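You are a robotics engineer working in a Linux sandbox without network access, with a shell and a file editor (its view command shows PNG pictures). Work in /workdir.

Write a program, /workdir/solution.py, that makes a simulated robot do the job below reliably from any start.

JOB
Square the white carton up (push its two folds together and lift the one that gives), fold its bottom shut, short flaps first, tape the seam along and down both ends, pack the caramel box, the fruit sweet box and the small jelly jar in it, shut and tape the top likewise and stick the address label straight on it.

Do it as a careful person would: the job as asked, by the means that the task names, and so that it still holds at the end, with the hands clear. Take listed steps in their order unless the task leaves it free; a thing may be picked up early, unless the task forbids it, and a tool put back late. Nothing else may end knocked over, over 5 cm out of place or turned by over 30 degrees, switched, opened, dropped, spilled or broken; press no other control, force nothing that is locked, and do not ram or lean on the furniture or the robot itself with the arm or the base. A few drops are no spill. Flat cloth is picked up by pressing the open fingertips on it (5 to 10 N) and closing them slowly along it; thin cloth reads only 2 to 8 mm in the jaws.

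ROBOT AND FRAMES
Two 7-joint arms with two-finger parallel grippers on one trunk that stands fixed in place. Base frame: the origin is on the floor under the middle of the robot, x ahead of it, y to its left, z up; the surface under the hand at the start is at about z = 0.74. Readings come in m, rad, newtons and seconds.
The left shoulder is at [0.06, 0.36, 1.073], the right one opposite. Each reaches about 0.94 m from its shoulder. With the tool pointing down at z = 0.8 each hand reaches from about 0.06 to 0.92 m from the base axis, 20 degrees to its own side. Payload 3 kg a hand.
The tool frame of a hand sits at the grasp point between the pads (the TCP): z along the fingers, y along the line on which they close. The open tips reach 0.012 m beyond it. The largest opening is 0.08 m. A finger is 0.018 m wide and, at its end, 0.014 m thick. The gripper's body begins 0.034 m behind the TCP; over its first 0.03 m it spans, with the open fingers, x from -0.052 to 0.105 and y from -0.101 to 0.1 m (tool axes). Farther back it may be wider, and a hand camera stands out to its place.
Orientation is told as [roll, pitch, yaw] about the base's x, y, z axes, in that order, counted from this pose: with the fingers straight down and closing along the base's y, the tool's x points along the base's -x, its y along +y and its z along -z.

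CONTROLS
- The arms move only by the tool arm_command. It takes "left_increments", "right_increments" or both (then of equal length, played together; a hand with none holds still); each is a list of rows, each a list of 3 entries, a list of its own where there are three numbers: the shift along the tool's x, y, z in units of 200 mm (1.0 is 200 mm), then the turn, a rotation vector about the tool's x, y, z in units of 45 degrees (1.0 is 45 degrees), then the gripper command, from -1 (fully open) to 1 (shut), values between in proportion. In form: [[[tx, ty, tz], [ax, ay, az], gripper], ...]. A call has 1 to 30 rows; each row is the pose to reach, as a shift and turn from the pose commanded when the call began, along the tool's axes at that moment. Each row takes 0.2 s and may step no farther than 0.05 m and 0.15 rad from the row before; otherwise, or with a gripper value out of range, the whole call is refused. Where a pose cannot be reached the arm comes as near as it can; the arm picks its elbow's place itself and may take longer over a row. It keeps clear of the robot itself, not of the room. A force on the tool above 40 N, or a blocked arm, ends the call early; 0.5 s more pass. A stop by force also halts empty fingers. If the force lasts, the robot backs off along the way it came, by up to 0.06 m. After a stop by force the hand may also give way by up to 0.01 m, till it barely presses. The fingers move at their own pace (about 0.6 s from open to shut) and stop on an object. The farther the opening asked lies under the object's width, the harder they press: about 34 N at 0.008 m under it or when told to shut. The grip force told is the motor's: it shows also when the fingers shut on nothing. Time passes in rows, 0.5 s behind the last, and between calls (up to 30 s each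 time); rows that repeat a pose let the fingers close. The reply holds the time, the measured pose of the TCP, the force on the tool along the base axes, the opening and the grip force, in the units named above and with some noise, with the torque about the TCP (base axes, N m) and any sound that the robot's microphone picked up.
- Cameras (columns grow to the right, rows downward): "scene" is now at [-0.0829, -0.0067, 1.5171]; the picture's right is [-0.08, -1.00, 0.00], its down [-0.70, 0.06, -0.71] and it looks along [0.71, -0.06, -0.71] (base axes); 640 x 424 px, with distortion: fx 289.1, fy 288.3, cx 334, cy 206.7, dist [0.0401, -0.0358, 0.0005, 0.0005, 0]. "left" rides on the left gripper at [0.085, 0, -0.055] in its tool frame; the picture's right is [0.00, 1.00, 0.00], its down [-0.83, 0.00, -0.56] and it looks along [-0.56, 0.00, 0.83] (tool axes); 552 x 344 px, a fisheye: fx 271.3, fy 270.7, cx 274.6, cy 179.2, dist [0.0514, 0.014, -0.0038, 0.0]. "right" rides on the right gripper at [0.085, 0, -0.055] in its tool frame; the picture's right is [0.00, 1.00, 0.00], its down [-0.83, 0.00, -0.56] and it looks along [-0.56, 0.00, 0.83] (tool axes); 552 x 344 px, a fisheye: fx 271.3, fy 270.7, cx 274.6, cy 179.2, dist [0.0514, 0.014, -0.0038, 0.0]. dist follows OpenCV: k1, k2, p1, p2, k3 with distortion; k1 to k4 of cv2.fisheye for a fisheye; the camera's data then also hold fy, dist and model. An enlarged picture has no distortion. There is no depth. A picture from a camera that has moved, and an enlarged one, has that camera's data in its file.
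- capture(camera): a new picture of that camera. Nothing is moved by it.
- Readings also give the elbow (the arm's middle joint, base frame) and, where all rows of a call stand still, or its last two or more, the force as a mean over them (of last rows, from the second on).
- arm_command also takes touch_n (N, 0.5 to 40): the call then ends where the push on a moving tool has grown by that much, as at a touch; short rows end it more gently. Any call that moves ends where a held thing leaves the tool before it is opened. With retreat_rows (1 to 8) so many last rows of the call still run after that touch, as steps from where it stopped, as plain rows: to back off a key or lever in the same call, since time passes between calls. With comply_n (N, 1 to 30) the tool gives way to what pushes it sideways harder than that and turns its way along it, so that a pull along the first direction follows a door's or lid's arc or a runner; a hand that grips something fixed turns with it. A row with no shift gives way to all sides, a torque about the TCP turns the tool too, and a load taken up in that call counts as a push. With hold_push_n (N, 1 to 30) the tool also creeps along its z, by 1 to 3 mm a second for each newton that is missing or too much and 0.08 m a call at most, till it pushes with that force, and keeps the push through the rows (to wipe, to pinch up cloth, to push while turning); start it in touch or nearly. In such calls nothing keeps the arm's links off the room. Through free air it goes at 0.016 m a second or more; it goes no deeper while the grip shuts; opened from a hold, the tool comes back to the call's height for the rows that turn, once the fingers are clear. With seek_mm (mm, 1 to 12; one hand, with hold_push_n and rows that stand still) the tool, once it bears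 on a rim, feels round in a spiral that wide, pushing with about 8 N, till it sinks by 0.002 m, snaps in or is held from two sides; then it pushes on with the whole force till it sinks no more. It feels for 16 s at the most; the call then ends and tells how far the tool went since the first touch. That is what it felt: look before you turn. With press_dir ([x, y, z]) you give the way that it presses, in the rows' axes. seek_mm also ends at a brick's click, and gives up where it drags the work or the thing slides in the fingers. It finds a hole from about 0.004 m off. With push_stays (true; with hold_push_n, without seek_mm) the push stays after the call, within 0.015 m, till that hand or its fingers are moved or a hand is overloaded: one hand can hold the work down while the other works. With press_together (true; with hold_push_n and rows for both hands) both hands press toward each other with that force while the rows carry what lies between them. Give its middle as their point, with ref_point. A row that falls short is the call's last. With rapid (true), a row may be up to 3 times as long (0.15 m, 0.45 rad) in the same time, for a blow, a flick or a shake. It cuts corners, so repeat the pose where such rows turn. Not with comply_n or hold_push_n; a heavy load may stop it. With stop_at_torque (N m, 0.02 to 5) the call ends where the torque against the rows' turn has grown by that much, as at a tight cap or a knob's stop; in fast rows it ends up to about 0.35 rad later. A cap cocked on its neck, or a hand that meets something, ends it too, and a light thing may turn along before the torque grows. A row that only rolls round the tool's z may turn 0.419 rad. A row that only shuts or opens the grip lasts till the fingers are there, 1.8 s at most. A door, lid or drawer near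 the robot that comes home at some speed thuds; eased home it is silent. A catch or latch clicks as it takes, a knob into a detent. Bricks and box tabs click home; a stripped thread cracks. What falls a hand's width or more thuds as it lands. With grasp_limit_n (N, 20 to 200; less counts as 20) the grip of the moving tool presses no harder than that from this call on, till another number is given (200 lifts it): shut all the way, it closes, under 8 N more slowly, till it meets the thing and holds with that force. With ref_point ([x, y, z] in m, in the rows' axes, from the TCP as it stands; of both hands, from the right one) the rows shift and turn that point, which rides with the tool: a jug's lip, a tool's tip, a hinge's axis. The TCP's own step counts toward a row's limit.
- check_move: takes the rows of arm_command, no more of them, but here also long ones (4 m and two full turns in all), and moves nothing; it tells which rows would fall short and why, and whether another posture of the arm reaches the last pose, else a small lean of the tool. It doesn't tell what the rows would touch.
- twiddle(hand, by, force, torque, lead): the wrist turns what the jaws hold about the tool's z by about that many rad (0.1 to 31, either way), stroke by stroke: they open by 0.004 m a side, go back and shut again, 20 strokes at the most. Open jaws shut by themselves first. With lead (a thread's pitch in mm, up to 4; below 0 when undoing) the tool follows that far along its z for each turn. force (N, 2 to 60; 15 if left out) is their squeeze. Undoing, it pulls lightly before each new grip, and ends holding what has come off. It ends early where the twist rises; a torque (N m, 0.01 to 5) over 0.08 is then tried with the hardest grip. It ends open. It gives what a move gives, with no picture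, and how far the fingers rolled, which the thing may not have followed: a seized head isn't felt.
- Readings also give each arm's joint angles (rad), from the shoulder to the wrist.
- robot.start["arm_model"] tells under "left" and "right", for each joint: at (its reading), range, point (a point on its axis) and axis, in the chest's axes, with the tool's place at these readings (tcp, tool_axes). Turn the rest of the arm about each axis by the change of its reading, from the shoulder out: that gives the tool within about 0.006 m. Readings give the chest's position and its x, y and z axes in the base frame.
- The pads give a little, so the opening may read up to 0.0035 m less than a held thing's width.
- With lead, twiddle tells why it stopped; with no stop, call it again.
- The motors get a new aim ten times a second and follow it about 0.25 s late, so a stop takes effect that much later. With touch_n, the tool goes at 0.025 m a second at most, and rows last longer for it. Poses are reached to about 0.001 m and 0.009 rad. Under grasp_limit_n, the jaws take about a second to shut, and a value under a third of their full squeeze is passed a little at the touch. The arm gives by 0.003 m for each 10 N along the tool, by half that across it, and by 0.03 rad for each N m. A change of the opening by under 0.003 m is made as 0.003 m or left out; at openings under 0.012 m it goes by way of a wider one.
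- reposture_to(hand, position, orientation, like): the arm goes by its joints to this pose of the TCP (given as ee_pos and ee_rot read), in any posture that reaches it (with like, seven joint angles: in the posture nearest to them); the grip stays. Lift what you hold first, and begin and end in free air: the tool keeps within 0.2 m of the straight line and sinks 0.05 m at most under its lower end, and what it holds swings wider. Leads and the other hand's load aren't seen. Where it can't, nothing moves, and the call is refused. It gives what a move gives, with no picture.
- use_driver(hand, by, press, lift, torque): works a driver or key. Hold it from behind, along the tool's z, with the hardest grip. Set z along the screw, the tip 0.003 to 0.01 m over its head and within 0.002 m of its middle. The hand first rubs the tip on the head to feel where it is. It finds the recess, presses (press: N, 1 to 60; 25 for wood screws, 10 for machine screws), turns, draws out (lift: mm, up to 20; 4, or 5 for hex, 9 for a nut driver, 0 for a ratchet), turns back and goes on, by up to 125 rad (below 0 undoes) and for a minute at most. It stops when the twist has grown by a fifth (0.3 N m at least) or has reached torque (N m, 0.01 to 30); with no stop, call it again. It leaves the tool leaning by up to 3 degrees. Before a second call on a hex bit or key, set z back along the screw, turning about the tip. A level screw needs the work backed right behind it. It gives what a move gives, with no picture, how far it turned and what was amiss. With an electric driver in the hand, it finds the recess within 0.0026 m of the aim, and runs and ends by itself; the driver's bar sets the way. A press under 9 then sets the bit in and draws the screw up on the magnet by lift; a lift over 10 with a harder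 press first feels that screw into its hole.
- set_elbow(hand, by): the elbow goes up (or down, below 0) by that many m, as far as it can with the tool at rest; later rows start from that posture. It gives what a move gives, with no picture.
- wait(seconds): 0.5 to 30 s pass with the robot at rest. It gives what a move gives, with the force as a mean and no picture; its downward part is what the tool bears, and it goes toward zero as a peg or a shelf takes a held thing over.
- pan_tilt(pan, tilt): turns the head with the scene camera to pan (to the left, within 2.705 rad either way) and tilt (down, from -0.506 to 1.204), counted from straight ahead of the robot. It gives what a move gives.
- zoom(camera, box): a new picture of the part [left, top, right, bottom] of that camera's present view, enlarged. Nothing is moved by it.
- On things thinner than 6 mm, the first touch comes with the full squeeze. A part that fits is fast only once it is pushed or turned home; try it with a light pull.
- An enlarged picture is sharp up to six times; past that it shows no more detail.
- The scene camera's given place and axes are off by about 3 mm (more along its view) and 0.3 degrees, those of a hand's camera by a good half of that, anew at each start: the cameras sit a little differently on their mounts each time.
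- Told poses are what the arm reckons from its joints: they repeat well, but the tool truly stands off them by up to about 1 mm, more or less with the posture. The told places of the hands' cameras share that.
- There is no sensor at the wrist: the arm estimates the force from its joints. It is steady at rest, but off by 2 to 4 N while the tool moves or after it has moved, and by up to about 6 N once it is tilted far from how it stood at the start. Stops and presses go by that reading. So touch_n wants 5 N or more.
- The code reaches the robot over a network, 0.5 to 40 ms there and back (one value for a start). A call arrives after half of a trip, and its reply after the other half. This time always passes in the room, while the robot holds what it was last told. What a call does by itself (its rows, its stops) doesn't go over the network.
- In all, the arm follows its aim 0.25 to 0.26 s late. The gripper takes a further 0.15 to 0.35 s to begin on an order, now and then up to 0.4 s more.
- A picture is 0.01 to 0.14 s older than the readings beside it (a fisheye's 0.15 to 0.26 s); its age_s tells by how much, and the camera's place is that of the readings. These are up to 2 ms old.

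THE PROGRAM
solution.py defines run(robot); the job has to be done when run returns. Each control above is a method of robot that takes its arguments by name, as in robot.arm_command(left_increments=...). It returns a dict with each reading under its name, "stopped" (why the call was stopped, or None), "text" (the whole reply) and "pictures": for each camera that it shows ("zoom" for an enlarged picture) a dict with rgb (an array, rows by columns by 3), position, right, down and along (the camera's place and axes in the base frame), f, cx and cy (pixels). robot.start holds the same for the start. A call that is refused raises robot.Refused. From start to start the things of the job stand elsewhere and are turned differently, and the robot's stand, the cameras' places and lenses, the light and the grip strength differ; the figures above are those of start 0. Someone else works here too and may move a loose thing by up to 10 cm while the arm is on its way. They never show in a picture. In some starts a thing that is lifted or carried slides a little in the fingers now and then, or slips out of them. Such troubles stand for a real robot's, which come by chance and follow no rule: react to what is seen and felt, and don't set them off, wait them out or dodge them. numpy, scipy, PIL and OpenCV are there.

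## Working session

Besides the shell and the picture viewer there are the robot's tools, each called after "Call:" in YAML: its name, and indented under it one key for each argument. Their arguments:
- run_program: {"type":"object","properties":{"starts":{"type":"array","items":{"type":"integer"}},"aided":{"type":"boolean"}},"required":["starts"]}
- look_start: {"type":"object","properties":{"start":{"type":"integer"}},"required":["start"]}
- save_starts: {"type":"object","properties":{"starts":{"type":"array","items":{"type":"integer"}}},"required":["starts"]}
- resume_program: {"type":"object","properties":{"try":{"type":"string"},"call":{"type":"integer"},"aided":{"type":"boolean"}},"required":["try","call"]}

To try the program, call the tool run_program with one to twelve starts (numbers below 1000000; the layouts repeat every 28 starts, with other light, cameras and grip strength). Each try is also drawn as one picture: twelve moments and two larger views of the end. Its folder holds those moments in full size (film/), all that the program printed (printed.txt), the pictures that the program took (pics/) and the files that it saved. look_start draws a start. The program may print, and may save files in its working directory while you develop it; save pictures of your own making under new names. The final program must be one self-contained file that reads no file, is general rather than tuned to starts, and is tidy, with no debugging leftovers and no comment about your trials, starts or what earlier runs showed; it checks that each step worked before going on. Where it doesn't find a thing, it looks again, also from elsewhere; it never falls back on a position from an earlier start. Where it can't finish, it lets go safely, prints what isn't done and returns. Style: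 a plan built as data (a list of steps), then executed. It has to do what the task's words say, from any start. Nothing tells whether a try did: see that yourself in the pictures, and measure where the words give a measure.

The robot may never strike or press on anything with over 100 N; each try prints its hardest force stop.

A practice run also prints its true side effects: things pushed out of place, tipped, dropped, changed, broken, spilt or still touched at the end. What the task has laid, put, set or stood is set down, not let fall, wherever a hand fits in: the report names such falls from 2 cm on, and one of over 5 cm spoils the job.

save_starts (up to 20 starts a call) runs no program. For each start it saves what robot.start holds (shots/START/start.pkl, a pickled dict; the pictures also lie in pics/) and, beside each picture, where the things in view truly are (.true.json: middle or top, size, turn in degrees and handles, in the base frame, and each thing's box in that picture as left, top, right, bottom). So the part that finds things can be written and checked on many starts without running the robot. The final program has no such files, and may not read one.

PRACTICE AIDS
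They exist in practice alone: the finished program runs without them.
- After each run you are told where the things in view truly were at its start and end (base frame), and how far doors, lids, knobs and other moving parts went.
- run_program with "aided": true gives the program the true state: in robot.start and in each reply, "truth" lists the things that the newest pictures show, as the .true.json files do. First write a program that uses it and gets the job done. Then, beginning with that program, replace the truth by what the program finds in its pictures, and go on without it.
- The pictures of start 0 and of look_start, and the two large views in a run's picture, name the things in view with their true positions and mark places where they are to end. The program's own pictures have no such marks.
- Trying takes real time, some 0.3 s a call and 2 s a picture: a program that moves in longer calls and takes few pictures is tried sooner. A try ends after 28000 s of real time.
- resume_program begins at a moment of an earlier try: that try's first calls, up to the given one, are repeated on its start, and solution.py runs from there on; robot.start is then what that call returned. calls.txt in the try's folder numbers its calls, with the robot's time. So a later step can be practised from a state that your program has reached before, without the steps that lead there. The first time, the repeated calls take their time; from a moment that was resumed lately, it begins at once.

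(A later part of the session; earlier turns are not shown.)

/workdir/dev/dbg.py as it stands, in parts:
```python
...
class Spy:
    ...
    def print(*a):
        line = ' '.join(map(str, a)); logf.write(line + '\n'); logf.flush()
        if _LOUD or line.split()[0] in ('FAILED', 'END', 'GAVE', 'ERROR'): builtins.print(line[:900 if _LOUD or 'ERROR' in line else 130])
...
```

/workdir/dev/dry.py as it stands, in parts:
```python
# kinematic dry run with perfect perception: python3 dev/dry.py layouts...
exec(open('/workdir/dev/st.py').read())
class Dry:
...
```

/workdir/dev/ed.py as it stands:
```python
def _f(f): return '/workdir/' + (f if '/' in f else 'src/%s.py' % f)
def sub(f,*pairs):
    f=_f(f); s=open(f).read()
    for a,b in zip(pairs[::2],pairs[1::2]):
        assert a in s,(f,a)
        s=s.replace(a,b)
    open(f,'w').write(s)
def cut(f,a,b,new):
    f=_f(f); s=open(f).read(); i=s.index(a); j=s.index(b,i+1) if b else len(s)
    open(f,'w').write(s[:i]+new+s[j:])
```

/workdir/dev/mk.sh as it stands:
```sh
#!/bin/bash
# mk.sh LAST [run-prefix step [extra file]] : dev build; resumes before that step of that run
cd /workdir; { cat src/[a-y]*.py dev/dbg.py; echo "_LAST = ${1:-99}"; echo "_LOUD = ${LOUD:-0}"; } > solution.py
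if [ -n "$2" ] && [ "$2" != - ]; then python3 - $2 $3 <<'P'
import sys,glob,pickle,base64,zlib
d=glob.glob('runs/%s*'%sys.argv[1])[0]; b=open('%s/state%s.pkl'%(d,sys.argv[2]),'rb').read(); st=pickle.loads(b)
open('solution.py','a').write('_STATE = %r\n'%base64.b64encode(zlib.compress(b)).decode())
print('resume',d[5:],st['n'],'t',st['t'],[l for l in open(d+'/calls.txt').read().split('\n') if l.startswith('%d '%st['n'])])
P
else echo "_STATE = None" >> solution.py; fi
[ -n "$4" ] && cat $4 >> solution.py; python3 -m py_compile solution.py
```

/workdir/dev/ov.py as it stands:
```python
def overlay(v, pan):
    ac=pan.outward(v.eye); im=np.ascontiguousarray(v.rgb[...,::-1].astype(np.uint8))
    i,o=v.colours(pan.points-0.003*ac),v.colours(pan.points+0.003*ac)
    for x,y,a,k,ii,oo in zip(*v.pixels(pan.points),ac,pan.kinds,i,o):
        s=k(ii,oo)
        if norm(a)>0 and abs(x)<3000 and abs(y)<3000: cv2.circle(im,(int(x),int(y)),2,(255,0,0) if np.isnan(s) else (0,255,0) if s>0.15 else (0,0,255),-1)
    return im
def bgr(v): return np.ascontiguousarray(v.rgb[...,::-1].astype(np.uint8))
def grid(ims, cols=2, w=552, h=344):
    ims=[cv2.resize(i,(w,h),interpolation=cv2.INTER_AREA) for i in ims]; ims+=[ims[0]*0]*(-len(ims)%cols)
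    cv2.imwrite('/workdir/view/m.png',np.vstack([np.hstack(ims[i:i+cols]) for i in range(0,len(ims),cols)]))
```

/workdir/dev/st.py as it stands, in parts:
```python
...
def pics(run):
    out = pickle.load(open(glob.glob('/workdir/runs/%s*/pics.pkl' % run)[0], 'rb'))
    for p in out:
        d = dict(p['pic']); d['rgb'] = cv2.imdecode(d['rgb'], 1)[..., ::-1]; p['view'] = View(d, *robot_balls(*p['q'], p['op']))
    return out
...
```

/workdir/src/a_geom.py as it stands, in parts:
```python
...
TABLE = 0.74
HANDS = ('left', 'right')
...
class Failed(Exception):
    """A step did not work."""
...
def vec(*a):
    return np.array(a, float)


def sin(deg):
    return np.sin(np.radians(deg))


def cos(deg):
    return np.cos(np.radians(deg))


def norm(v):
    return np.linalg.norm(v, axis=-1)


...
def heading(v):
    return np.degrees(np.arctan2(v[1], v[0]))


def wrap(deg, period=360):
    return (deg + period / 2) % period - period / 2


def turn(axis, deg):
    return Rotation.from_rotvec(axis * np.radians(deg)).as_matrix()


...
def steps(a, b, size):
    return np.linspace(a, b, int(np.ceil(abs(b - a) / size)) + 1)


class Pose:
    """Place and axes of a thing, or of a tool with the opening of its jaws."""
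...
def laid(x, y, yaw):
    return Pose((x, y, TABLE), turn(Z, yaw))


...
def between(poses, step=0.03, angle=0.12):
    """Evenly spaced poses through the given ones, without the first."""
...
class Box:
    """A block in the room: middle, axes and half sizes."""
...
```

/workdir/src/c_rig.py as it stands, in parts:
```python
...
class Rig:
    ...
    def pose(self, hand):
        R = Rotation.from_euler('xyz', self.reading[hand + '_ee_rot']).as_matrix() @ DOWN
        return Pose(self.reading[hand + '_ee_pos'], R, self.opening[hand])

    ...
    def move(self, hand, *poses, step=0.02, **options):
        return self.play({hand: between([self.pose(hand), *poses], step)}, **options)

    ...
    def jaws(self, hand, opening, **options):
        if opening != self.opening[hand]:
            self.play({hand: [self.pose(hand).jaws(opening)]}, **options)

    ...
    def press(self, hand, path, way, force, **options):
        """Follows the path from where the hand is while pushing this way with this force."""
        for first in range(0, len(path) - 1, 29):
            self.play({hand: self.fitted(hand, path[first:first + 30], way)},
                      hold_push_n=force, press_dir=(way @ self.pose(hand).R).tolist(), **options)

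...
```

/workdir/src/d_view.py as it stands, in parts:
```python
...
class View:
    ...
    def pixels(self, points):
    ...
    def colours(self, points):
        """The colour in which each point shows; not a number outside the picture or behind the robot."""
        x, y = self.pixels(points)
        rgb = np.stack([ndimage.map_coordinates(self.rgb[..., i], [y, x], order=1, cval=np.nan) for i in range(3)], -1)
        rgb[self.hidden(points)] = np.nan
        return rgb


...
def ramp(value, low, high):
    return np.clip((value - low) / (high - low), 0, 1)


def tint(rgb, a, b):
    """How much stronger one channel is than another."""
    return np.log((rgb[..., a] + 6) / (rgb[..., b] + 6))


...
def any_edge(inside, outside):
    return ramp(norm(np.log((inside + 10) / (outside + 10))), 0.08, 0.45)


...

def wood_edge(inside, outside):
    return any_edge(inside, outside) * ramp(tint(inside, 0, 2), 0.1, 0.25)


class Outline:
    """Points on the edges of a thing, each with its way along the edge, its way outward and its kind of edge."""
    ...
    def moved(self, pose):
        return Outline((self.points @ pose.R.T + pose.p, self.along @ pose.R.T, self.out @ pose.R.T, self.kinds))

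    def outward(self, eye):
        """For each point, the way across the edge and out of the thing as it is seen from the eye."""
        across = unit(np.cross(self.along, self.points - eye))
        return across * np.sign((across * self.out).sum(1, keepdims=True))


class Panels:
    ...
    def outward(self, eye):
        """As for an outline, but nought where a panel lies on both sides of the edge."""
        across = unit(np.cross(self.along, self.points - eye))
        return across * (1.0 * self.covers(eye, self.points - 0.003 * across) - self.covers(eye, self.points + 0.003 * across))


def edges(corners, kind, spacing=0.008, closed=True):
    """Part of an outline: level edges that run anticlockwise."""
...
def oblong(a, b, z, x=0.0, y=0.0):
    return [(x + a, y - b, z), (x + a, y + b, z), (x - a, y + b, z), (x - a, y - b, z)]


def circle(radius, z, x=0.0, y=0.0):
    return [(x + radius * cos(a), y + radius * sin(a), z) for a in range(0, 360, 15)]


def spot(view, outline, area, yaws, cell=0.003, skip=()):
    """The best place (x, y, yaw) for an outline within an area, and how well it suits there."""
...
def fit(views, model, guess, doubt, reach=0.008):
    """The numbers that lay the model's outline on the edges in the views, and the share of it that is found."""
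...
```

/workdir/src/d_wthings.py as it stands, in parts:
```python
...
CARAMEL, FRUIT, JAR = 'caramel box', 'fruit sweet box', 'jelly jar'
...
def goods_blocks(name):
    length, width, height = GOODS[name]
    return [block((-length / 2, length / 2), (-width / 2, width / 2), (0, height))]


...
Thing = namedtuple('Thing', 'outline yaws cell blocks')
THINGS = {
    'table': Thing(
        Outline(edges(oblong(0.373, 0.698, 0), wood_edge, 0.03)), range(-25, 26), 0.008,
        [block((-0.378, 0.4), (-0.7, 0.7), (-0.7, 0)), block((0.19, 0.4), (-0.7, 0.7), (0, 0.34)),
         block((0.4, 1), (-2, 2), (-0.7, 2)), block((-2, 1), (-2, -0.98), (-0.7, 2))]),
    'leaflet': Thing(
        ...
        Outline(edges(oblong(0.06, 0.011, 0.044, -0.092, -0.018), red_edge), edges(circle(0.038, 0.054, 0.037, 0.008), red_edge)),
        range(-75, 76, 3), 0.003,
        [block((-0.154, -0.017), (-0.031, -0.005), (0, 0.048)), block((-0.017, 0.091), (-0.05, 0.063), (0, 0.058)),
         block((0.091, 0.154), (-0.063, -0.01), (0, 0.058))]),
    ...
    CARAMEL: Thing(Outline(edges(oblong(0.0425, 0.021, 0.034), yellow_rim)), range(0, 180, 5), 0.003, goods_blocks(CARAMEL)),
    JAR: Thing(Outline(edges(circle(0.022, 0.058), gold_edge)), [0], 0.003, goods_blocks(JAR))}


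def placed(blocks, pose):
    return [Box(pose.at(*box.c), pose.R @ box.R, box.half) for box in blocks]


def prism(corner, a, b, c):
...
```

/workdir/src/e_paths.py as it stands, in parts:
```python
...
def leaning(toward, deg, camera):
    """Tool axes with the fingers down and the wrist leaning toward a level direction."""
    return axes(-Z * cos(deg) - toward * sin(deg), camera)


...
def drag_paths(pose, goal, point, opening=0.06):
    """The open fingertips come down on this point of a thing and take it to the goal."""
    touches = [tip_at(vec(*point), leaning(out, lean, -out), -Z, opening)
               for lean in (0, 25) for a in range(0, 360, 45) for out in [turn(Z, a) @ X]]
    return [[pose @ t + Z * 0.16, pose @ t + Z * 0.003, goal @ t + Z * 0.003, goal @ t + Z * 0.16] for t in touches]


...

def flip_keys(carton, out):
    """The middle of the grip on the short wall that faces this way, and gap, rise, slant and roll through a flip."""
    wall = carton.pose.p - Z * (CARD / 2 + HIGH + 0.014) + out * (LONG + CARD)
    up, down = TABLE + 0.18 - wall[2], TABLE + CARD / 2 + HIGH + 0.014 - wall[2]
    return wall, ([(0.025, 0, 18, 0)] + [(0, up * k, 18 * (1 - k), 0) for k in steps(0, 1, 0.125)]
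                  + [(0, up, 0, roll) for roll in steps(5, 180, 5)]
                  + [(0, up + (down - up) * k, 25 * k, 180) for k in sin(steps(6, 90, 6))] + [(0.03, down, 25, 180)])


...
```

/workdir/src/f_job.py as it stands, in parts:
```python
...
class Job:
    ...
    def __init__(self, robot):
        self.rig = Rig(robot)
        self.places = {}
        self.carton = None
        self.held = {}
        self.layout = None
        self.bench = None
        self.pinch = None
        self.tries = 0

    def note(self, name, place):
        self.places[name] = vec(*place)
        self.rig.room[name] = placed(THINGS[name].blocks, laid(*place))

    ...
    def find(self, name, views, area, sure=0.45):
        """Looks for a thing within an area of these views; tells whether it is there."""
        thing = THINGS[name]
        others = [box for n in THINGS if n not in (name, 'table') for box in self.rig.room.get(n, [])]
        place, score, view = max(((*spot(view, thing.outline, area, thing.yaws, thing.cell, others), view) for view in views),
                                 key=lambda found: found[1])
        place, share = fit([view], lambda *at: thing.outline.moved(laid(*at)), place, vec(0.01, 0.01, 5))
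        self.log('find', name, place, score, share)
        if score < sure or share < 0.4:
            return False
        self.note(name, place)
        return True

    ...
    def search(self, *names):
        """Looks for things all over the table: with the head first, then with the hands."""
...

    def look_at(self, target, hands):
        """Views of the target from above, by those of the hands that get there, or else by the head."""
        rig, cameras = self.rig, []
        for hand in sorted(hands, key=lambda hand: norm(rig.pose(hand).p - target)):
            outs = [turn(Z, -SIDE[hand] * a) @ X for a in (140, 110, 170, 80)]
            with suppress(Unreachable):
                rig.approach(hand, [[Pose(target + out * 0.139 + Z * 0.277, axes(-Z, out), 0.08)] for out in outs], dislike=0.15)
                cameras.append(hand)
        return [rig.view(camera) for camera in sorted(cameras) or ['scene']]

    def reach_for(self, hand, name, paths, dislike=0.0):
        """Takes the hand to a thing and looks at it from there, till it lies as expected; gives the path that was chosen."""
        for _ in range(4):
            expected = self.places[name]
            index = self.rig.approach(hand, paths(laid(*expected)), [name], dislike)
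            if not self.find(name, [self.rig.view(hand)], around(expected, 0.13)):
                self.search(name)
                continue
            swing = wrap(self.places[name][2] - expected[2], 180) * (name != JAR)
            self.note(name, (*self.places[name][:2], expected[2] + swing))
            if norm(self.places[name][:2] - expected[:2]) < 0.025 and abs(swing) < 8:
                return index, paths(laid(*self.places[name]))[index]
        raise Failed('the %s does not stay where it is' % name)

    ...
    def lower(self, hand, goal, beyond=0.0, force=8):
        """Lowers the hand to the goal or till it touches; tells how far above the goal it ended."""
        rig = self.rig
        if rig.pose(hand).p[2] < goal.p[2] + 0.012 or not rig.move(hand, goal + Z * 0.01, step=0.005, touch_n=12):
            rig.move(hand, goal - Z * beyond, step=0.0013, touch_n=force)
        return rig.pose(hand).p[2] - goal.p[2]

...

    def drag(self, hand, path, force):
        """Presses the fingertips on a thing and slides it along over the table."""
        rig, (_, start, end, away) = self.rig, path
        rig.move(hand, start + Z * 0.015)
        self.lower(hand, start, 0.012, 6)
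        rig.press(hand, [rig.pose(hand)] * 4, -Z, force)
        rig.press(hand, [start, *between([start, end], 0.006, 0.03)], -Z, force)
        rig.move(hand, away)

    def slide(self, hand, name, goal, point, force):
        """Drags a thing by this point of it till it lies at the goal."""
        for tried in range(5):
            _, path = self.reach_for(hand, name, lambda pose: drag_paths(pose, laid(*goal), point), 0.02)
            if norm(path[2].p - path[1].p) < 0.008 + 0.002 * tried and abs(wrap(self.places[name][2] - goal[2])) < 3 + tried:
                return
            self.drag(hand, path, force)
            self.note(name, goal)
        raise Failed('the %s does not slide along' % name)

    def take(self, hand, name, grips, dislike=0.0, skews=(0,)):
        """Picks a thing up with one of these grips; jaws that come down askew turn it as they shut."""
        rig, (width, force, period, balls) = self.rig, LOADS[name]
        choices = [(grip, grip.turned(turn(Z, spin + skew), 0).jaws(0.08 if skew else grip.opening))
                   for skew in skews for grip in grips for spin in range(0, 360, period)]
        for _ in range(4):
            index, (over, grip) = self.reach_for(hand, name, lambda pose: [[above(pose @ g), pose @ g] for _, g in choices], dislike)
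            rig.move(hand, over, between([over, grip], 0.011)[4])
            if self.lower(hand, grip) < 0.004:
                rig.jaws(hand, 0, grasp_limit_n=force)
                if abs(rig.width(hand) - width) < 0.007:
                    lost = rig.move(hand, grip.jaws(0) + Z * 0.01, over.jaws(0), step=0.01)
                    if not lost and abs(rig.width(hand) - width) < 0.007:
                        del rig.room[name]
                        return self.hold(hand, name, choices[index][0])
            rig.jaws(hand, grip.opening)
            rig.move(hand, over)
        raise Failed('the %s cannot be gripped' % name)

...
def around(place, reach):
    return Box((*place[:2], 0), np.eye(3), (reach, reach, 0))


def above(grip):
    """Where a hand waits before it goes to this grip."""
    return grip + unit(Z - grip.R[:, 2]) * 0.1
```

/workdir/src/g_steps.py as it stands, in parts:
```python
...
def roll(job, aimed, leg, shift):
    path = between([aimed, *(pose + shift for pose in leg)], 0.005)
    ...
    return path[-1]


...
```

```bash
cd /workdir && python3 - <<'P'
exec(open('/workdir/dev/ed.py').read())
cut('f_job','    def drag(self','    def take(self','''    def drag(self, hand, path, force):
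        """Presses the fingertips on a thing and slides it over the table; it turns only while it slides, so the way may have loops."""
        rig, (_, start, end, away) = self.rig, path
        loops = max(0, round((abs(heading(end.R @ start.R[0])) - 100 * norm(end.p - start.p)) / 4))
        poses = [start, *between([start, end], 0.006, 0.009 if loops else 0.03)]
        rig.move(hand, start + Z * 0.015)
        self.lower(hand, start, 0.012, 6)
        rig.press(hand, [rig.pose(hand)] * 4, -Z, force)
        rig.press(hand, [pose + 0.008 * (turn(Z, a) @ X - X) for pose, a in zip(poses, np.linspace(0, 360 * loops, len(poses)))], -Z, force)
        rig.move(hand, away)

    def slide(self, hand, name, goal, point, force):
        """Drags a thing by this point of it till it lies at the goal."""
        for tried in range(3 * self.tries, 3 * self.tries + 5):
            _, path = self.reach_for(hand, name, lambda pose: drag_paths(pose, laid(*goal), point), 0.02)
            if norm(path[2].p - path[1].p) < 0.008 + 0.002 * tried and abs(wrap(self.places[name][2] - goal[2])) < 3 + tried:
                return
            self.drag(hand, path, force)
            self.note(name, goal)
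        raise Failed('the %s does not slide along' % name)

''')
P
grep -n "== 4" -A28 runs/078_start44/log.txt | cut -c1-200; grep -h "in hand" runs/07[5-8]*/log.txt | cut -c1-50 | awk '{printf "%s/%s ", $4,$5}'
```

```text
17:== 4 slide the flat carton between the hands #24 t=60 real 176
18-  find flat carton [  0.671  -0.094 -89.775] 0.84 0.90 ERR -3,1/0.2
19-  find flat carton [  0.627  -0.017 -75.21 ] 0.65 0.91 ERR 0,-0/-0.3
20-  find flat carton [  0.628  -0.02  -75.034] 0.59 0.79 ERR 0,-3/-0.2
21-  find flat carton [  0.62   -0.009 -76.91 ] 0.65 0.85 ERR -1,-4/-0.1
22-  find flat carton [  0.621  -0.006 -76.913] 0.60 0.82 ERR -0,-1/-0.1
23-  find flat carton [  0.619  -0.004 -77.238] 0.65 0.89 ERR -1,0/-0.2
24-  find flat carton [  0.62   -0.006 -77.113] 0.60 0.81 ERR -0,-2/-0.0
25-  find flat carton [  0.62   -0.005 -77.78 ] 0.65 0.93 ERR 1,-1/-0.2
26-  find flat carton [  0.619  -0.005 -77.466] 0.60 0.79 ERR -0,-1/0.1
27-FAILED 4 #74 the flat carton does not slide along ['slide']
28:== 4 slide the flat carton between the hands #77 t=144 real 260
29-  find flat carton [  0.62   -0.003 -77.91 ] 0.64 0.84 ERR -0,1/-0.1
30-  find flat carton [  0.62   -0.005 -78.005] 0.59 0.79 ERR 0,-1/-0.2
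31-  find flat carton [  0.62   -0.005 -78.247] 0.65 0.89 ERR -0,-1/-0.2
32-  find flat carton [  0.619  -0.005 -78.068] 0.59 0.82 ERR -1,-1/-0.0
33-  find flat carton [  0.62   -0.003 -78.712] 0.64 0.89 ERR -1,1/-0.3
34-  find flat carton [  0.621  -0.004 -78.652] 0.59 0.81 ERR -0,-1/-0.2
35-  find flat carton [  0.623  -0.005 -79.672] 0.64 0.85 ERR 0,-1/-0.1
36-  find flat carton [  0.623  -0.006 -79.74 ] 0.58 0.79 ERR 0,-1/-0.2
37-  find flat carton [  0.623  -0.004 -80.097] 0.63 0.86 ERR -0,1/-0.4
38-  find flat carton [  0.623  -0.006 -79.415] 0.58 0.81 ERR -0,-2/0.3
39-FAILED 4 #129 the flat carton does not slide along ['slide']
40:== 4 slide the flat carton between the hands #132 t=226 real 336
41-  find flat carton [  0.623  -0.004 -80.383] 0.64 0.85 ERR -1,0/-0.1
42-  find flat carton [  0.623  -0.007 -80.122] 0.59 0.78 ERR -0,-3/0.2
43-  find flat carton [  0.624  -0.005 -80.644] 0.63 0.85 ERR -0,-0/-0.0
44-  find flat carton [  0.624  -0.007 -80.809] 0.59 0.79 ERR 0,-2/-0.2
45-  find flat carton [  0.624  -0.005 -81.243] 0.64 0.84 ERR -1,1/-0.1
46-  find flat carton [  0.625  -0.006 -81.06 ] 0.59 0.79 ERR -1,-1/0.0
47-  find flat carton [  0.625  -0.007 -81.498] 0.63 0.85 ERR -0,-1/-0.1
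48-  find flat carton [  0.626  -0.008 -81.603] 0.59 0.88 ERR 1,-2/-0.2
49-  find flat carton [  0.625  -0.006 -81.808] 0.64 0.83 ERR -0,-1/-0.1
50-  find flat carton [  0.624  -0.007 -81.653] 0.60 0.81 ERR -1,-2/0.1
51-FAILED 4 #184 the flat carton does not slide along ['slide']
52-GAVE UP
53-END #187 real 407
0.0008/0.625 -0.0008/0.6667 -0.0016/0.6667 -0.0003/0.6667 -0.0007/0.7917 -0.0007/0.7083 0.0004/0.6667 0.0004/0.75 -0.0003/0.7917 -0.0011/0.6667 -0.0015/0.7083 -0.0015/0.625 -0.0/0.625 -0.0/0.6667 -0.0005/0.75 0.0006/0.4167 -0.0/0.625 -0.0007/0.5 -0.0007/0.6667 -0.0012/0.7083 0.0003/0.4583 0.0016/0.625 
```

```bash
cd /workdir && cat dev/st.py; tail -22 runs/078_start34/log.txt | cut -c1-170; sed -n 176,186p runs/078_start34/calls.txt | cut -c1-100
```

```text
exec(open('/workdir/dev/fake.py').read())
exec(open('/workdir/dev/dbg.py').read())
Job.log = lambda *a: None
def state(run, step):
    st = _thaw(pickle.load(open(glob.glob('/workdir/runs/%s*/state%d.pkl' % (run, step))[0], 'rb')))
    job = Job(Fake()); job.__dict__.update(st['job']); job.rig.__dict__.update(st['rig']); return job
def pics(run):
    out = pickle.load(open(glob.glob('/workdir/runs/%s*/pics.pkl' % run)[0], 'rb'))
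    for p in out:
        d = dict(p['pic']); d['rgb'] = cv2.imdecode(d['rgb'], 1)[..., ::-1]; p['view'] = View(d, *robot_balls(*p['q'], p['op']))
    return out
L = pickle.load(open('/workdir/dev/layouts.pkl', 'rb'))
def mkjob(s):
    job = Job(Fake())
    for n, p in L[s].items(): job.note({'gun': 'tape gun'}.get(n, n), p)
    job.gun_home = job.places['tape gun']; return job
exec(open('/workdir/dev/ov.py').read())
#144 sight [0.584 0.053] [-57. -0.4 0.9 1.4 1.8 3.9] 0.62 ERR -0,2/-0.3 lb=97 rb=95 th=89.3 c=[0.584 0.051 0.879] yaw=-56.7 tilt=0.0
#157 confirm [0.579 0.053] [-54.5 -3.2 0. 0. -5.1 3.2] 0.58 ERR -5,2/2.1 lb=97 rb=95 th=89.3 c=[0.584 0.051 0.879] yaw=-56.7 tilt=0.0
#158 folded 85 F [1. 8. 6.] [ 1. -6. 11.] bb=84 fb=86 lb=97 rb=95 th=88.8 c=[0.586 0.052 0.879] yaw=-56.6 tilt=0.0
== 10 take the tape gun #160 t=360 real 493
  find tape gun [ 0.713 -0.362 -0.037] 0.74 0.88 ERR -1,0/-0.0
== 11 tape the bottom #173 t=382 real 512
#175 sight [0.585 0.053] [-57.3 -2.7 0. 0.6 1.4 -2.1] 0.89 ERR -1,1/-0.7 bb=42 fb=43 lb=97 rb=95 th=88.7 c=[0.586 0.052 0.879] yaw=-56.6 tilt=0.0
  !SLIP #180 red tape gun [ 37. -17.  17.] [140.  68. 236.] -76.0 127
  STOP #180 stopped (right hand): the held thing left the tool; the commanded pose is now the measured one
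  reposture off by 1.12
FAILED 11 #180 the right arm was stopped on its way ['poise_gun', 'travel', 'swing']
  !SLIP #182 red tape gun [140.  68. 236.] [-198.   35.  334.] -60.0 176
  find tape gun [  0.873  -0.229 -67.469] 0.38 0.32 ERR 31,-85/-7.5
  find tape gun [  0.871  -0.119 -60.643] 0.51 0.70 ERR 29,25/-0.6
== 10 take the tape gun #191 t=410 real 546
FAILED 10 #193 the right arm finds no way there ['take', 'reach_for', 'approach']
== 10 take the tape gun #193 t=414 real 549
FAILED 10 #193 the right arm finds no way there ['take', 'reach_for', 'approach']
== 10 take the tape gun #193 t=414 real 549
FAILED 10 #193 the right arm finds no way there ['take', 'reach_for', 'approach']
GAVE UP
END #193 real 549
176 386.5 s reposture_to
177 391.0 s reposture_to
178 392.4 s reposture_to
179 395.3 s reposture_to
180 397.1 s reposture_to
181 399.1 s reposture_to
182 400.9 s reposture_to
183 402.5 s reposture_to
184 404.2 s reposture_to
185 405.7 s arm_command
186 405.7 s capture
```

```bash
cd /workdir && export OMP_NUM_THREADS=1 && cat dev/ov.py && cat > /tmp/t1.py <<'P'
exec(open('/workdir/dev/st.py').read())
def grey_edge(inside, outside):
    return ramp(tint(outside, 0, 2) - tint(inside, 0, 2), 0.05, 0.25) * ramp(tint(inside, 0, 2), 0.3, 0.15)
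PL=[(x,y,0.056) for x,y in ((-0.045,-0.027),(0.06,-0.027),(0.135,0.042),(0.124,0.047),(-0.046,0.026))]
OV=Outline(edges(oblong(0.052, 0.011, 0.04, -0.1, 0.018), red_edge), edges(PL, grey_edge))
P=[p for p in pics('078_start34') if p['n']>=186]
ims=[]
for p in P:
    v=p['view']; t=p['T']['red tape gun']
    for nm,o in (('up',THINGS['tape gun'].outline),('over',OV)):
        place,score=spot(v,o,around((0.84,-0.14),0.2),range(0,360,3))
        place,share=fit([v],lambda *at:o.moved(laid(*at)),place,vec(0.01,0.01,5))
        print(p['n'],p['cam'],nm,place.round(3),round(score,2),round(share,2))
print(t)
P0=[p for p in pics('078_start34') if p['n']<175 and ('gun' in p['tag'] or 'table' in p['tag'])]
for p in P0:
    v=p['view']
    for nm,o in (('up',THINGS['tape gun'].outline),('over',OV)):
        place,score=spot(v,o,around((0.71,-0.36),0.2),range(0,360,3))
        place,share=fit([v],lambda *at:o.moved(laid(*at)),place,vec(0.01,0.01,5))
        print(p['n'],p['cam'],nm,place.round(3),round(score,2),round(share,2))
P
python3 /tmp/t1.py
```

```text
def overlay(v, pan):
    ac=pan.outward(v.eye); im=np.ascontiguousarray(v.rgb[...,::-1].astype(np.uint8))
    i,o=v.colours(pan.points-0.003*ac),v.colours(pan.points+0.003*ac)
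    for x,y,a,k,ii,oo in zip(*v.pixels(pan.points),ac,pan.kinds,i,o):
        s=k(ii,oo)
        if norm(a)>0 and abs(x)<3000 and abs(y)<3000: cv2.circle(im,(int(x),int(y)),2,(255,0,0) if np.isnan(s) else (0,255,0) if s>0.15 else (0,0,255),-1)
    return im
def bgr(v): return np.ascontiguousarray(v.rgb[...,::-1].astype(np.uint8))
def grid(ims, cols=2, w=552, h=344):
    ims=[cv2.resize(i,(w,h),interpolation=cv2.INTER_AREA) for i in ims]; ims+=[ims[0]*0]*(-len(ims)%cols)
    cv2.imwrite('/workdir/view/m.png',np.vstack([np.hstack(ims[i:i+cols]) for i in range(0,len(ims),cols)]))
186 scene up [  0.762  -0.078 117.429] 0.36 0.33
186 scene over [  0.842  -0.138 297.812] 0.32 0.36
187 scene up [  0.763  -0.078 116.693] 0.38 0.32
187 scene over [  0.838  -0.14  299.524] 0.4 0.36
188 scene up [  0.764  -0.077 115.935] 0.38 0.28
188 scene over [  0.838  -0.14  299.581] 0.41 0.36
191 left up [  0.75    0.024 119.348] 0.51 0.97
191 left over [  0.834  -0.122 300.603] 0.48 0.9
{'name': 'red tape gun', 'centre': [0.842, -0.144, 0.767], 'size': [0.307, 0.125, 0.058], 'yaw': -60.0, 'tilt': 176, 'foot_top_z': [0.727, 0.808], 'handles': [[0.811, -0.054, 0.761]]}
5 scene up [ 0.709 -0.356  0.655] 0.77 0.8
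5 scene over [  0.523  -0.487 264.313] 0.35 0.35
6 scene up [  0.769  -0.376 117.478] 0.26 0.58
6 scene over [ 0.605 -0.253 99.503] 0.33 0.46
7 scene up [  0.708  -0.356 360.191] 0.78 0.75
7 scene over [  0.523  -0.488 266.335] 0.35 0.3
168 right up [ 0.713 -0.362 -0.02 ] 0.83 0.88
168 right over [ 0.74  -0.399 -0.436] 0.35 0.51
```

```bash
cd /workdir && export OMP_NUM_THREADS=1 && cat > /tmp/t2.py <<'P'
exec(open('/tmp/t1.py').read().split('ims=[]')[0])
ims=[]
for p in (P[2],P[3]):
    v=p['view']; o=OV.moved(laid(0.840,-0.141,-60.4))
    im=bgr(v); x,y=v.pixels(o.points); x0,y0=int(max(0,x.min()-25)),int(max(0,y.min()-25)); k=5
    im=cv2.resize(im[y0:int(y.max()+25),x0:int(x.max()+25)],None,fx=k,fy=k,interpolation=cv2.INTER_CUBIC)
    ac=o.outward(v.eye); i,oo=v.colours(o.points-0.004*ac),v.colours(o.points+0.004*ac)
    for a,b,kk,ii,o2 in zip(x,y,o.kinds,i,oo):
        s=kk(ii,o2); cv2.circle(im,(int((a-x0+.5)*k),int((b-y0+.5)*k)),3,(0,255,0) if s>0.5 else (255,0,0),-1)
    ims.append(im); print(im.shape, [(tuple(a.round()),tuple(b.round())) for a,b in zip(i[34::8].astype(int),oo[34::8].astype(int))] if p is P[2] else '')
grid(ims,2,500,420)
P
python3 /tmp/t2.py 2>&1 | sed 's/np.int64//g'
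```

```text
(635, 880, 3) [(((159), (149), (144)), ((60), (33), (18))), (((179), (167), (159)), ((148), (44), (39))), (((157), (146), (140)), ((88), (73), (65))), (((163), (153), (152)), ((119), (111), (108))), (((159), (148), (142)), ((176), (163), (155))), (((152), (142), (137)), ((139), (125), (113))), (((157), (147), (143)), ((91), (46), (37)))]
(330, 385, 3) 
```

View /workdir/view/m.png

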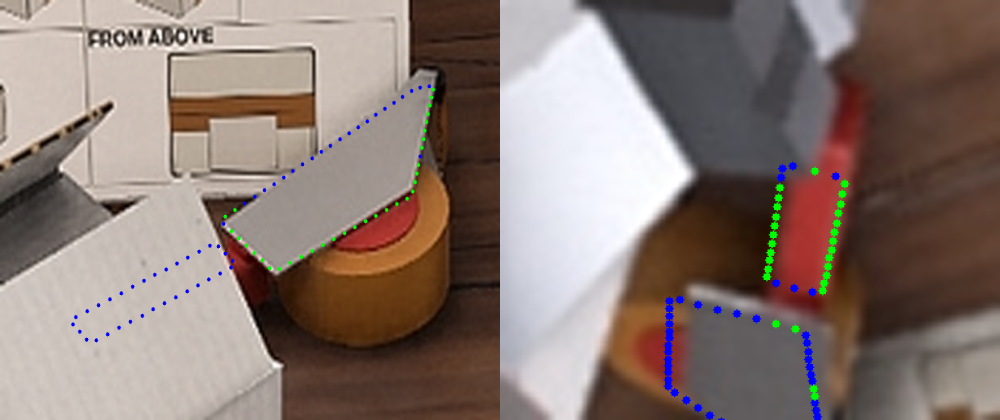

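```bash
cd /workdir && cat > /tmp/x1.py <<'P'
def extra(job):
    rig=job.rig; job.held={}; rig.load={'left':[],'right':[]}; rig.opening={h:0.08 for h in HANDS}
    job.note('tape gun',(0.84,-0.14,-60))
    for t in ((0.85,-0.16),(0.80,-0.08),(0.80,-0.2)):
        job.look_at(vec(*t,TABLE),['right'])
    print(rig.robot.now.get('red tape gun'))
P
LOUD=1 dev/mk.sh 5 078_start34 11 /tmp/x1.py
```

```text
resume 078_start34 173 t 382.1 ['173 382.1 s arm_command']
```

Call:
resume_program:
  try: "078_start34"
  call: 186
  aided: true

```text
start 34: the program ran to its end; ended at 414 s after 8 calls; force stops 0; side effects: none; picture: runs/079_start34/film.png
truly, at the start (base frame, m): white carton middle [0.689, -0.012, 0.742], turned -74.0 degrees; caramel box middle [0.607, 0.225, 0.757], turned 29.0 degrees; white carton inside top [0.643, -0.025, 0.828], turned -74.0 degrees; fruit sweet box middle [0.712, 0.355, 0.755], turned 55.0 degrees; small jelly jar middle [0.826, 0.174, 0.769], turned 67.0 degrees; address label middle [0.566, -0.535, 0.815], turned -100.0 degrees; white carton back bottom flap middle [0.642, -0.201, 0.752], turned to 0.0 degrees (shut 90.0, open 0.0); white carton left bottom flap middle [0.59, -0.003, 0.749], turned to 0.0 degrees (shut 90.0, open 0.0); white carton left wall middle [0.679, 0.022, 0.749], turned to 2.0 degrees (shut 90.0, open 0.0); white carton front bottom flap middle [0.596, -0.038, 0.742], turned to 0.0 degrees (shut 90.0, open 0.0); white carton back wall middle [0.735, -0.175, 0.752], turned to 178.0 degrees (shut 90.0, open 0.0); white carton left top flap middle [0.768, 0.047, 0.749], turned to 0.0 degrees (shut 90.0, open 0.0); red tape gun middle [0.714, -0.362, 0.769], turned 0.0 degrees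; label feeder middle [0.591, -0.54, 0.777], turned -100.0 degrees; white carton front top flap middle [0.781, 0.014, 0.742], turned to 0.0 degrees (shut 90.0, open 0.0)
truly, at the end (base frame, m): white carton middle [0.512, 0.007, 0.879], turned -56.0 degrees; caramel box middle [0.536, 0.558, 0.757], turned 0.0 degrees; white carton inside top [0.584, 0.055, 0.926], turned -56.0 degrees; fruit sweet box middle [0.656, 0.557, 0.755], turned 89.0 degrees; small jelly jar middle [0.849, 0.554, 0.769], turned 85.0 degrees; address label middle [0.566, -0.535, 0.815], turned -100.0 degrees; white carton right wall middle [0.653, -0.047, 0.879], turned to 88.9 degrees (shut 90.0, open 0.0); white carton right bottom flap middle [0.629, -0.011, 0.924], turned to 95.3 degrees (shut 90.0, open 0.0); red tape gun middle [0.842, -0.144, 0.767], turned -60.0 degrees; white carton right top flap middle [0.652, -0.047, 0.787], turned to 0.8 degrees (shut 90.0, open 0.0); white carton front bottom flap middle [0.536, 0.023, 0.964], turned to 42.6 degrees (shut 90.0, open 0.0); label feeder middle [0.591, -0.54, 0.777], turned -100.0 degrees; white carton back bottom flap middle [0.634, 0.085, 0.964], turned to 41.6 degrees (shut 90.0, open 0.0); white carton back wall middle [0.657, 0.101, 0.879], turned to 91.1 degrees (shut 90.0, open 0.0); white carton front top flap middle [0.512, 0.007, 0.783], turned to 0.5 degrees (shut 90.0, open 0.0); white carton left bottom flap middle [0.54, 0.119, 0.923], turned to 96.8 degrees (shut 90.0, open 0.0)
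truly, parts that move: white carton back bottom flap turns from 90 (shut) to 0 (open) degrees: 0 at the start, -2.8 to 84.5 on the way, 41.6 at the end; white carton left bottom flap turns from 90 (shut) to 0 (open) degrees: 0 at the start, 0 to 158.4 on the way, 96.8 at the end; white carton left wall turns from 90 (shut) to 0 (open) degrees: 2 at the start, 2 to 135 on the way, 88.7 at the end; white carton front bottom flap turns from 90 (shut) to 0 (open) degrees: 0 at the start, 0 to 86.4 on the way, 42.6 at the end; white carton back wall turns from 90 (shut) to 0 (open) degrees: 178 at the start, 45 to 178 on the way, 91.1 at the end; white carton left top flap turns from 90 (shut) to 0 (open) degrees: 0 at the start, 0 to 0 on the way, 0 at the end; white carton front top flap turns from 90 (shut) to 0 (open) degrees: 0 at the start, 0 to 0.8 on the way, 0.5 at the end; white carton back top flap turns from 90 (shut) to 0 (open) degrees: -0 at the start, -0.1 to 0.7 on the way, 0.5 at the end
{'name': 'red tape gun', 'centre': [0.842, -0.144, 0.767], 'size': [0.307, 0.125, 0.058], 'yaw': -60.0, 'tilt': 176, 'foot_top_z': [0.727, 0.808], 'handles': [[0.811, -0.054, 0.761]]}
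END #181 real 7
```

```bash
cd /workdir && export OMP_NUM_THREADS=1 && cat > /tmp/t3.py <<'P'
exec(open('/tmp/t1.py').read().split('ims=[]')[0])
Q=pics('079_start34'); views=[p['view'] for p in Q+[P[2],P[3]]]
base=np.array(PL)
def model(*v):
    pts=base.copy(); pts[:,:2]+=np.reshape(v[:10],(5,2)); pts[:,2]+=v[10]+v[11]*pts[:,0]+v[12]*pts[:,1]
    return Outline(edges(pts,any_edge,0.0080001)).moved(laid(0.842,-0.144,-60.4))
n0=[max(1,round(norm(b-a)/0.008)) for a,b in zip(base,np.roll(base,-1,0))]
def model(*v):
    pts=base.copy(); pts[:,:2]+=np.reshape(v[:10],(5,2)); pts[:,2]+=v[10]+v[11]*pts[:,0]+v[12]*pts[:,1]
    return Outline(*[edges([a,b],any_edge,norm(b-a)/n,False) for a,b,n in zip(pts,np.roll(pts,-1,0),n0)]).moved(laid(0.842,-0.144,-60.4))
v,share=fit(views,model,np.zeros(13),vec(*[0.01]*11,0.1,0.1),0.014)
v,share=fit(views,model,v,vec(*[0.01]*11,0.1,0.1),0.008)
print((base[:,:2]+v[:10].reshape(5,2)).round(3),v[10:],share)
grid([overlay(w,model(*v)) for w in views[:2]],2)
P
python3 /tmp/t3.py 2>&1
```

```text
[[-0.045 -0.021]
 [ 0.062 -0.022]
 [ 0.143  0.05 ]
 [ 0.141  0.056]
 [-0.046  0.043]] [-0.0046  0.0937 -0.1082] 0.7958333333333333
```

View /workdir/view/m.png

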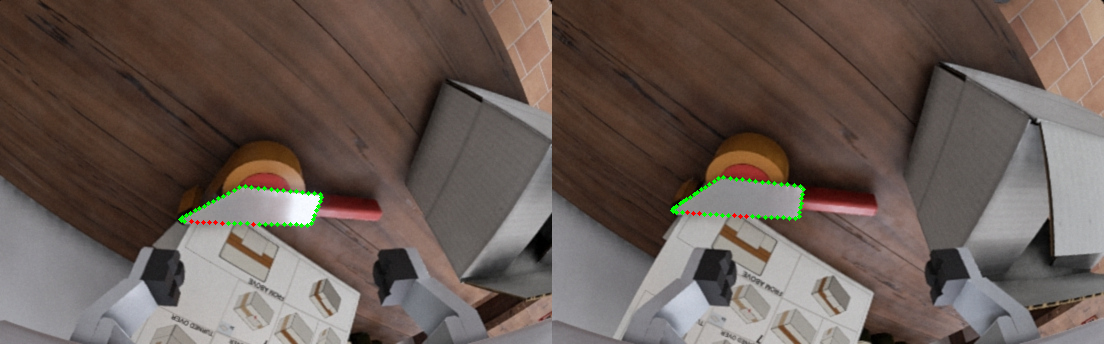

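```bash
cd /workdir && export OMP_NUM_THREADS=1 && python3 - <<'P'
exec(open('/workdir/dev/ed.py').read())
sub('d_view','''def wood_edge(''','''def grey_edge(inside, outside):
    return any_edge(inside, outside) * ramp(tint(inside, 0, 2), 0.35, 0.2)


def wood_edge(''')
sub('d_wthings','''        range(-75, 76, 3), 0.003,
''','''        range(-180, 180, 3), 0.003,
''','''[0], 0.003, goods_blocks(JAR))}
''','''[0], 0.003, goods_blocks(JAR))}
OVERTURNED_GUN = Thing(
    Outline(edges(oblong(0.052, 0.011, 0.036, -0.1, 0.018), red_edge, 0.006),
            edges([(-0.045, -0.022, 0.05), (0.062, -0.023, 0.058), (0.143, 0.052, 0.06), (-0.046, 0.041, 0.045)], grey_edge, 0.012)),
    range(-180, 180, 3), 0.003, [Box(box.c * (1, -1, 1), box.R, box.half) for box in THINGS['tape gun'].blocks])
FALLEN = {'tape gun': [OVERTURNED_GUN]}    # how else a thing may lie once it has slipped out of a hand
''')
sub('f_job','''        self.places = {}
''','''        self.places = {}
        self.looks = {name: [thing] for name, thing in THINGS.items()}
''','placed(THINGS[name].blocks, laid(*place))','placed(self.looks[name][0].blocks, laid(*place))',
'''        thing = THINGS[name]
        others''','''        others''',
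'''        place, score, view = max(((*spot(view, thing.outline, area, thing.yaws, thing.cell, others), view) for view in views),
                                 key=lambda found: found[1])
''','''        place, score, view, thing = max(((*spot(view, thing.outline, area, thing.yaws, thing.cell, others), view, thing)
                                         for view in views for thing in self.looks[name]), key=lambda found: found[1])
''','''        if score < sure or share < 0.4:
            return False
''','''        if score < sure or share < min(sure, 0.4):
            return False
        self.looks[name].sort(key=lambda look: look is not thing)
''',
'''            self.search(name)
            raise Failed('the %s has slipped out of the hand' % name)
''','''            self.find_fallen(name)
            raise Failed('the %s has slipped out of the hand' % name)
''',
'''    def look_at(self''','''    def find_fallen(self, name):
        """Looks for a thing that has fallen, and sees from close by which way up it lies."""
        self.looks[name] = [THINGS[name], *FALLEN.get(name, [])]
        self.search(name)
        for _ in range(2):
            self.find(name, self.look_at(laid(*self.places[name]).p, HANDS), around(self.places[name], 0.22))
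        del self.looks[name][1:]

    def look_at(self''')
sub('e_paths','''def flip_keys(''','''def hoist_path(gun, goal, side, camera, lean):
    """Lifts the gun, which lies upright (1) or overturned (-1), by the end of its handle till it hangs, and lays it down nose first at the goal."""
    def hand(pose, x, y, z, lean, camera):
        return pose @ Pose((x, y, z), leaning(-X, lean, camera * X))

    grip = hand(gun, -0.138, -0.018 * side, 0.026 + 0.003 * side, lean, camera).jaws(0.05)
    lay = [hand(goal, 0.15 - 0.288 * cos(a), -0.018, 0.029 + 0.288 * sin(a), 20, camera * side) for a in steps(84, 0, 6)]
    return [above(grip) + Z * 0.05, grip, grip.jaws(0) + Z * 0.4, hand(goal, 0.1, -0.018, 0.42, -30, camera * side), lay[0] + Z * 0.08, *lay]


def flip_keys(''')
P
cat > /tmp/t4.py <<'P'
exec(open('/workdir/dev/st.py').read())
P=[p for p in pics('078_start34') if p['n']>=186 or p['n'] in (5,7,168)]+pics('079_start34')
for p in P:
    v=p['view']; out=[]
    for nm,o in (('up',THINGS['tape gun'].outline),('over',OVERTURNED_GUN.outline)):
        place,score=spot(v,o,around((0.78,-0.14),0.3),range(-180,180,3))
        place,share=fit([v],lambda *at:o.moved(laid(*at)),place,vec(0.01,0.01,5))
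        out+=[nm,place.round(3),round(score,2),round(share,2)]
    print(p['n'],p['cam'],*out)
P
python3 /tmp/t4.py
```

```text
5 scene up [ 0.709 -0.356  0.655] 0.77 0.8 over [ 0.689 -0.383  0.828] 0.39 0.37
7 scene up [ 0.708 -0.356  0.191] 0.78 0.75 over [ 0.693 -0.384  0.527] 0.41 0.31
168 right up [ 0.713 -0.362 -0.02 ] 0.83 0.88 over [ 0.741 -0.399 -0.425] 0.49 0.6
186 scene up [  0.762  -0.078 117.456] 0.36 0.32 over [  0.835  -0.042 100.293] 0.43 0.43
187 scene up [  0.873  -0.229 -66.751] 0.38 0.35 over [ 0.941 -0.104  9.076] 0.44 0.43
188 scene up [  0.874  -0.228 -66.837] 0.37 0.28 over [ 0.94  -0.109  7.034] 0.46 0.33
191 left up [  0.749   0.024 119.317] 0.52 0.97 over [  0.846  -0.153 -61.73 ] 0.56 0.86
177 right up [  0.832  -0.143 -71.612] 0.45 0.33 over [  0.852  -0.156 -48.745] 0.54 0.42
179 right up [  0.831  -0.142 -71.152] 0.53 0.37 over [  0.841  -0.15  -52.275] 0.58 0.59
181 right up [  0.841  -0.137 -61.678] 0.47 0.28 over [  0.875  -0.169 -40.498] 0.49 0.37
```

```bash
cd /workdir && export OMP_NUM_THREADS=1 && cat > /tmp/t5.py <<'P'
exec(open('/workdir/dev/st.py').read())
ims=[]
for p in pics('079_start34')[1:3]:
    v=p['view']; o=OVERTURNED_GUN.outline.moved(laid(0.842,-0.144,-60.4))
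    im=bgr(v); x,y=v.pixels(o.points); x0,y0=int(max(0,x.min()-25)),int(max(0,y.min()-45)); k=3
    im=cv2.resize(im[y0:int(y.max()+25),x0:int(x.max()+25)],None,fx=k,fy=k,interpolation=cv2.INTER_CUBIC)
    ac=o.outward(v.eye); i,oo=v.colours(o.points-0.004*ac),v.colours(o.points+0.004*ac)
    for a,b,kk,ii,o2 in zip(x,y,o.kinds,i,oo):
        s=kk(ii,o2); cv2.circle(im,(int((a-x0+.5)*k),int((b-y0+.5)*k)),2,(0,255,0) if s>0.5 else (0,0,0) if np.isnan(s) else (255,0,0),-1)
    ims.append(im); print(v.eye)
grid(ims,2,520,280)
P
python3 /tmp/t5.py
```

```text
[ 0.6272 -0.2244  1.0716]
[ 0.6277 -0.3432  1.0715]
```

View /workdir/view/m.png

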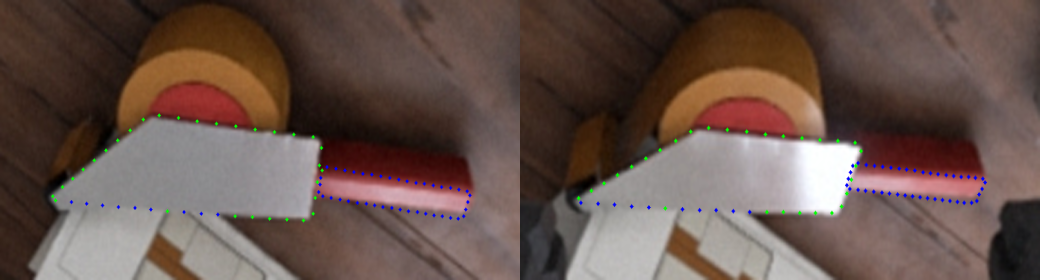

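```bash
cd /workdir && export OMP_NUM_THREADS=1 && python3 - <<'P'
exec(open('/workdir/dev/ed.py').read())
sub('d_wthings','''    Outline(edges(oblong(0.052, 0.011, 0.036, -0.1, 0.018), red_edge, 0.006),
            edges([(-0.045, -0.022, 0.05), (0.062, -0.023, 0.058), (0.143, 0.052, 0.06), (-0.046, 0.041, 0.045)], grey_edge, 0.012)),
''','''    Outline(edges(oblong(0.052, 0.011, 0.036, -0.1, 0.018), red_edge, 0.016),
            edges(circle(0.038, 0.053, 0.037, -0.006)[14:23], red_edge, 0.005, False),
            edges([(-0.045, -0.022, 0.05), (0.062, -0.023, 0.058), (0.143, 0.052, 0.06), (-0.046, 0.041, 0.045)], grey_edge)),
''')
sub('f_job','''for n in THINGS if n not in (name, 'table')''','''for n in (*THINGS, 'carton') if n not in (name, 'table')''')
P
python3 /tmp/t4.py
```

```text
5 scene up [ 0.709 -0.356  0.655] 0.77 0.8 over [0.969 0.156 1.357] 0.46 0.45
7 scene up [ 0.708 -0.356  0.191] 0.78 0.75 over [   1.076    0.049 -145.197] 0.46 0.45
168 right up [ 0.713 -0.362 -0.02 ] 0.83 0.88 over [   0.627   -0.389 -144.086] 0.31 0.25
186 scene up [  0.762  -0.078 117.456] 0.36 0.32 over [  0.841  -0.142 -60.827] 0.58 0.72
187 scene up [  0.873  -0.229 -66.751] 0.38 0.35 over [  0.839  -0.143 -60.334] 0.62 0.62
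188 scene up [  0.874  -0.228 -66.837] 0.37 0.28 over [  0.838  -0.142 -60.745] 0.61 0.63
191 left up [  0.749   0.024 119.317] 0.52 0.97 over [  0.569  -0.327 -81.261] 0.53 0.48
177 right up [  0.832  -0.143 -71.612] 0.45 0.33 over [  0.843  -0.144 -60.737] 0.69 0.6
179 right up [  0.831  -0.142 -71.152] 0.53 0.37 over [  0.843  -0.144 -60.748] 0.66 0.65
181 right up [  0.841  -0.137 -61.678] 0.47 0.28 over [  0.844  -0.143 -60.693] 0.68 0.7
```

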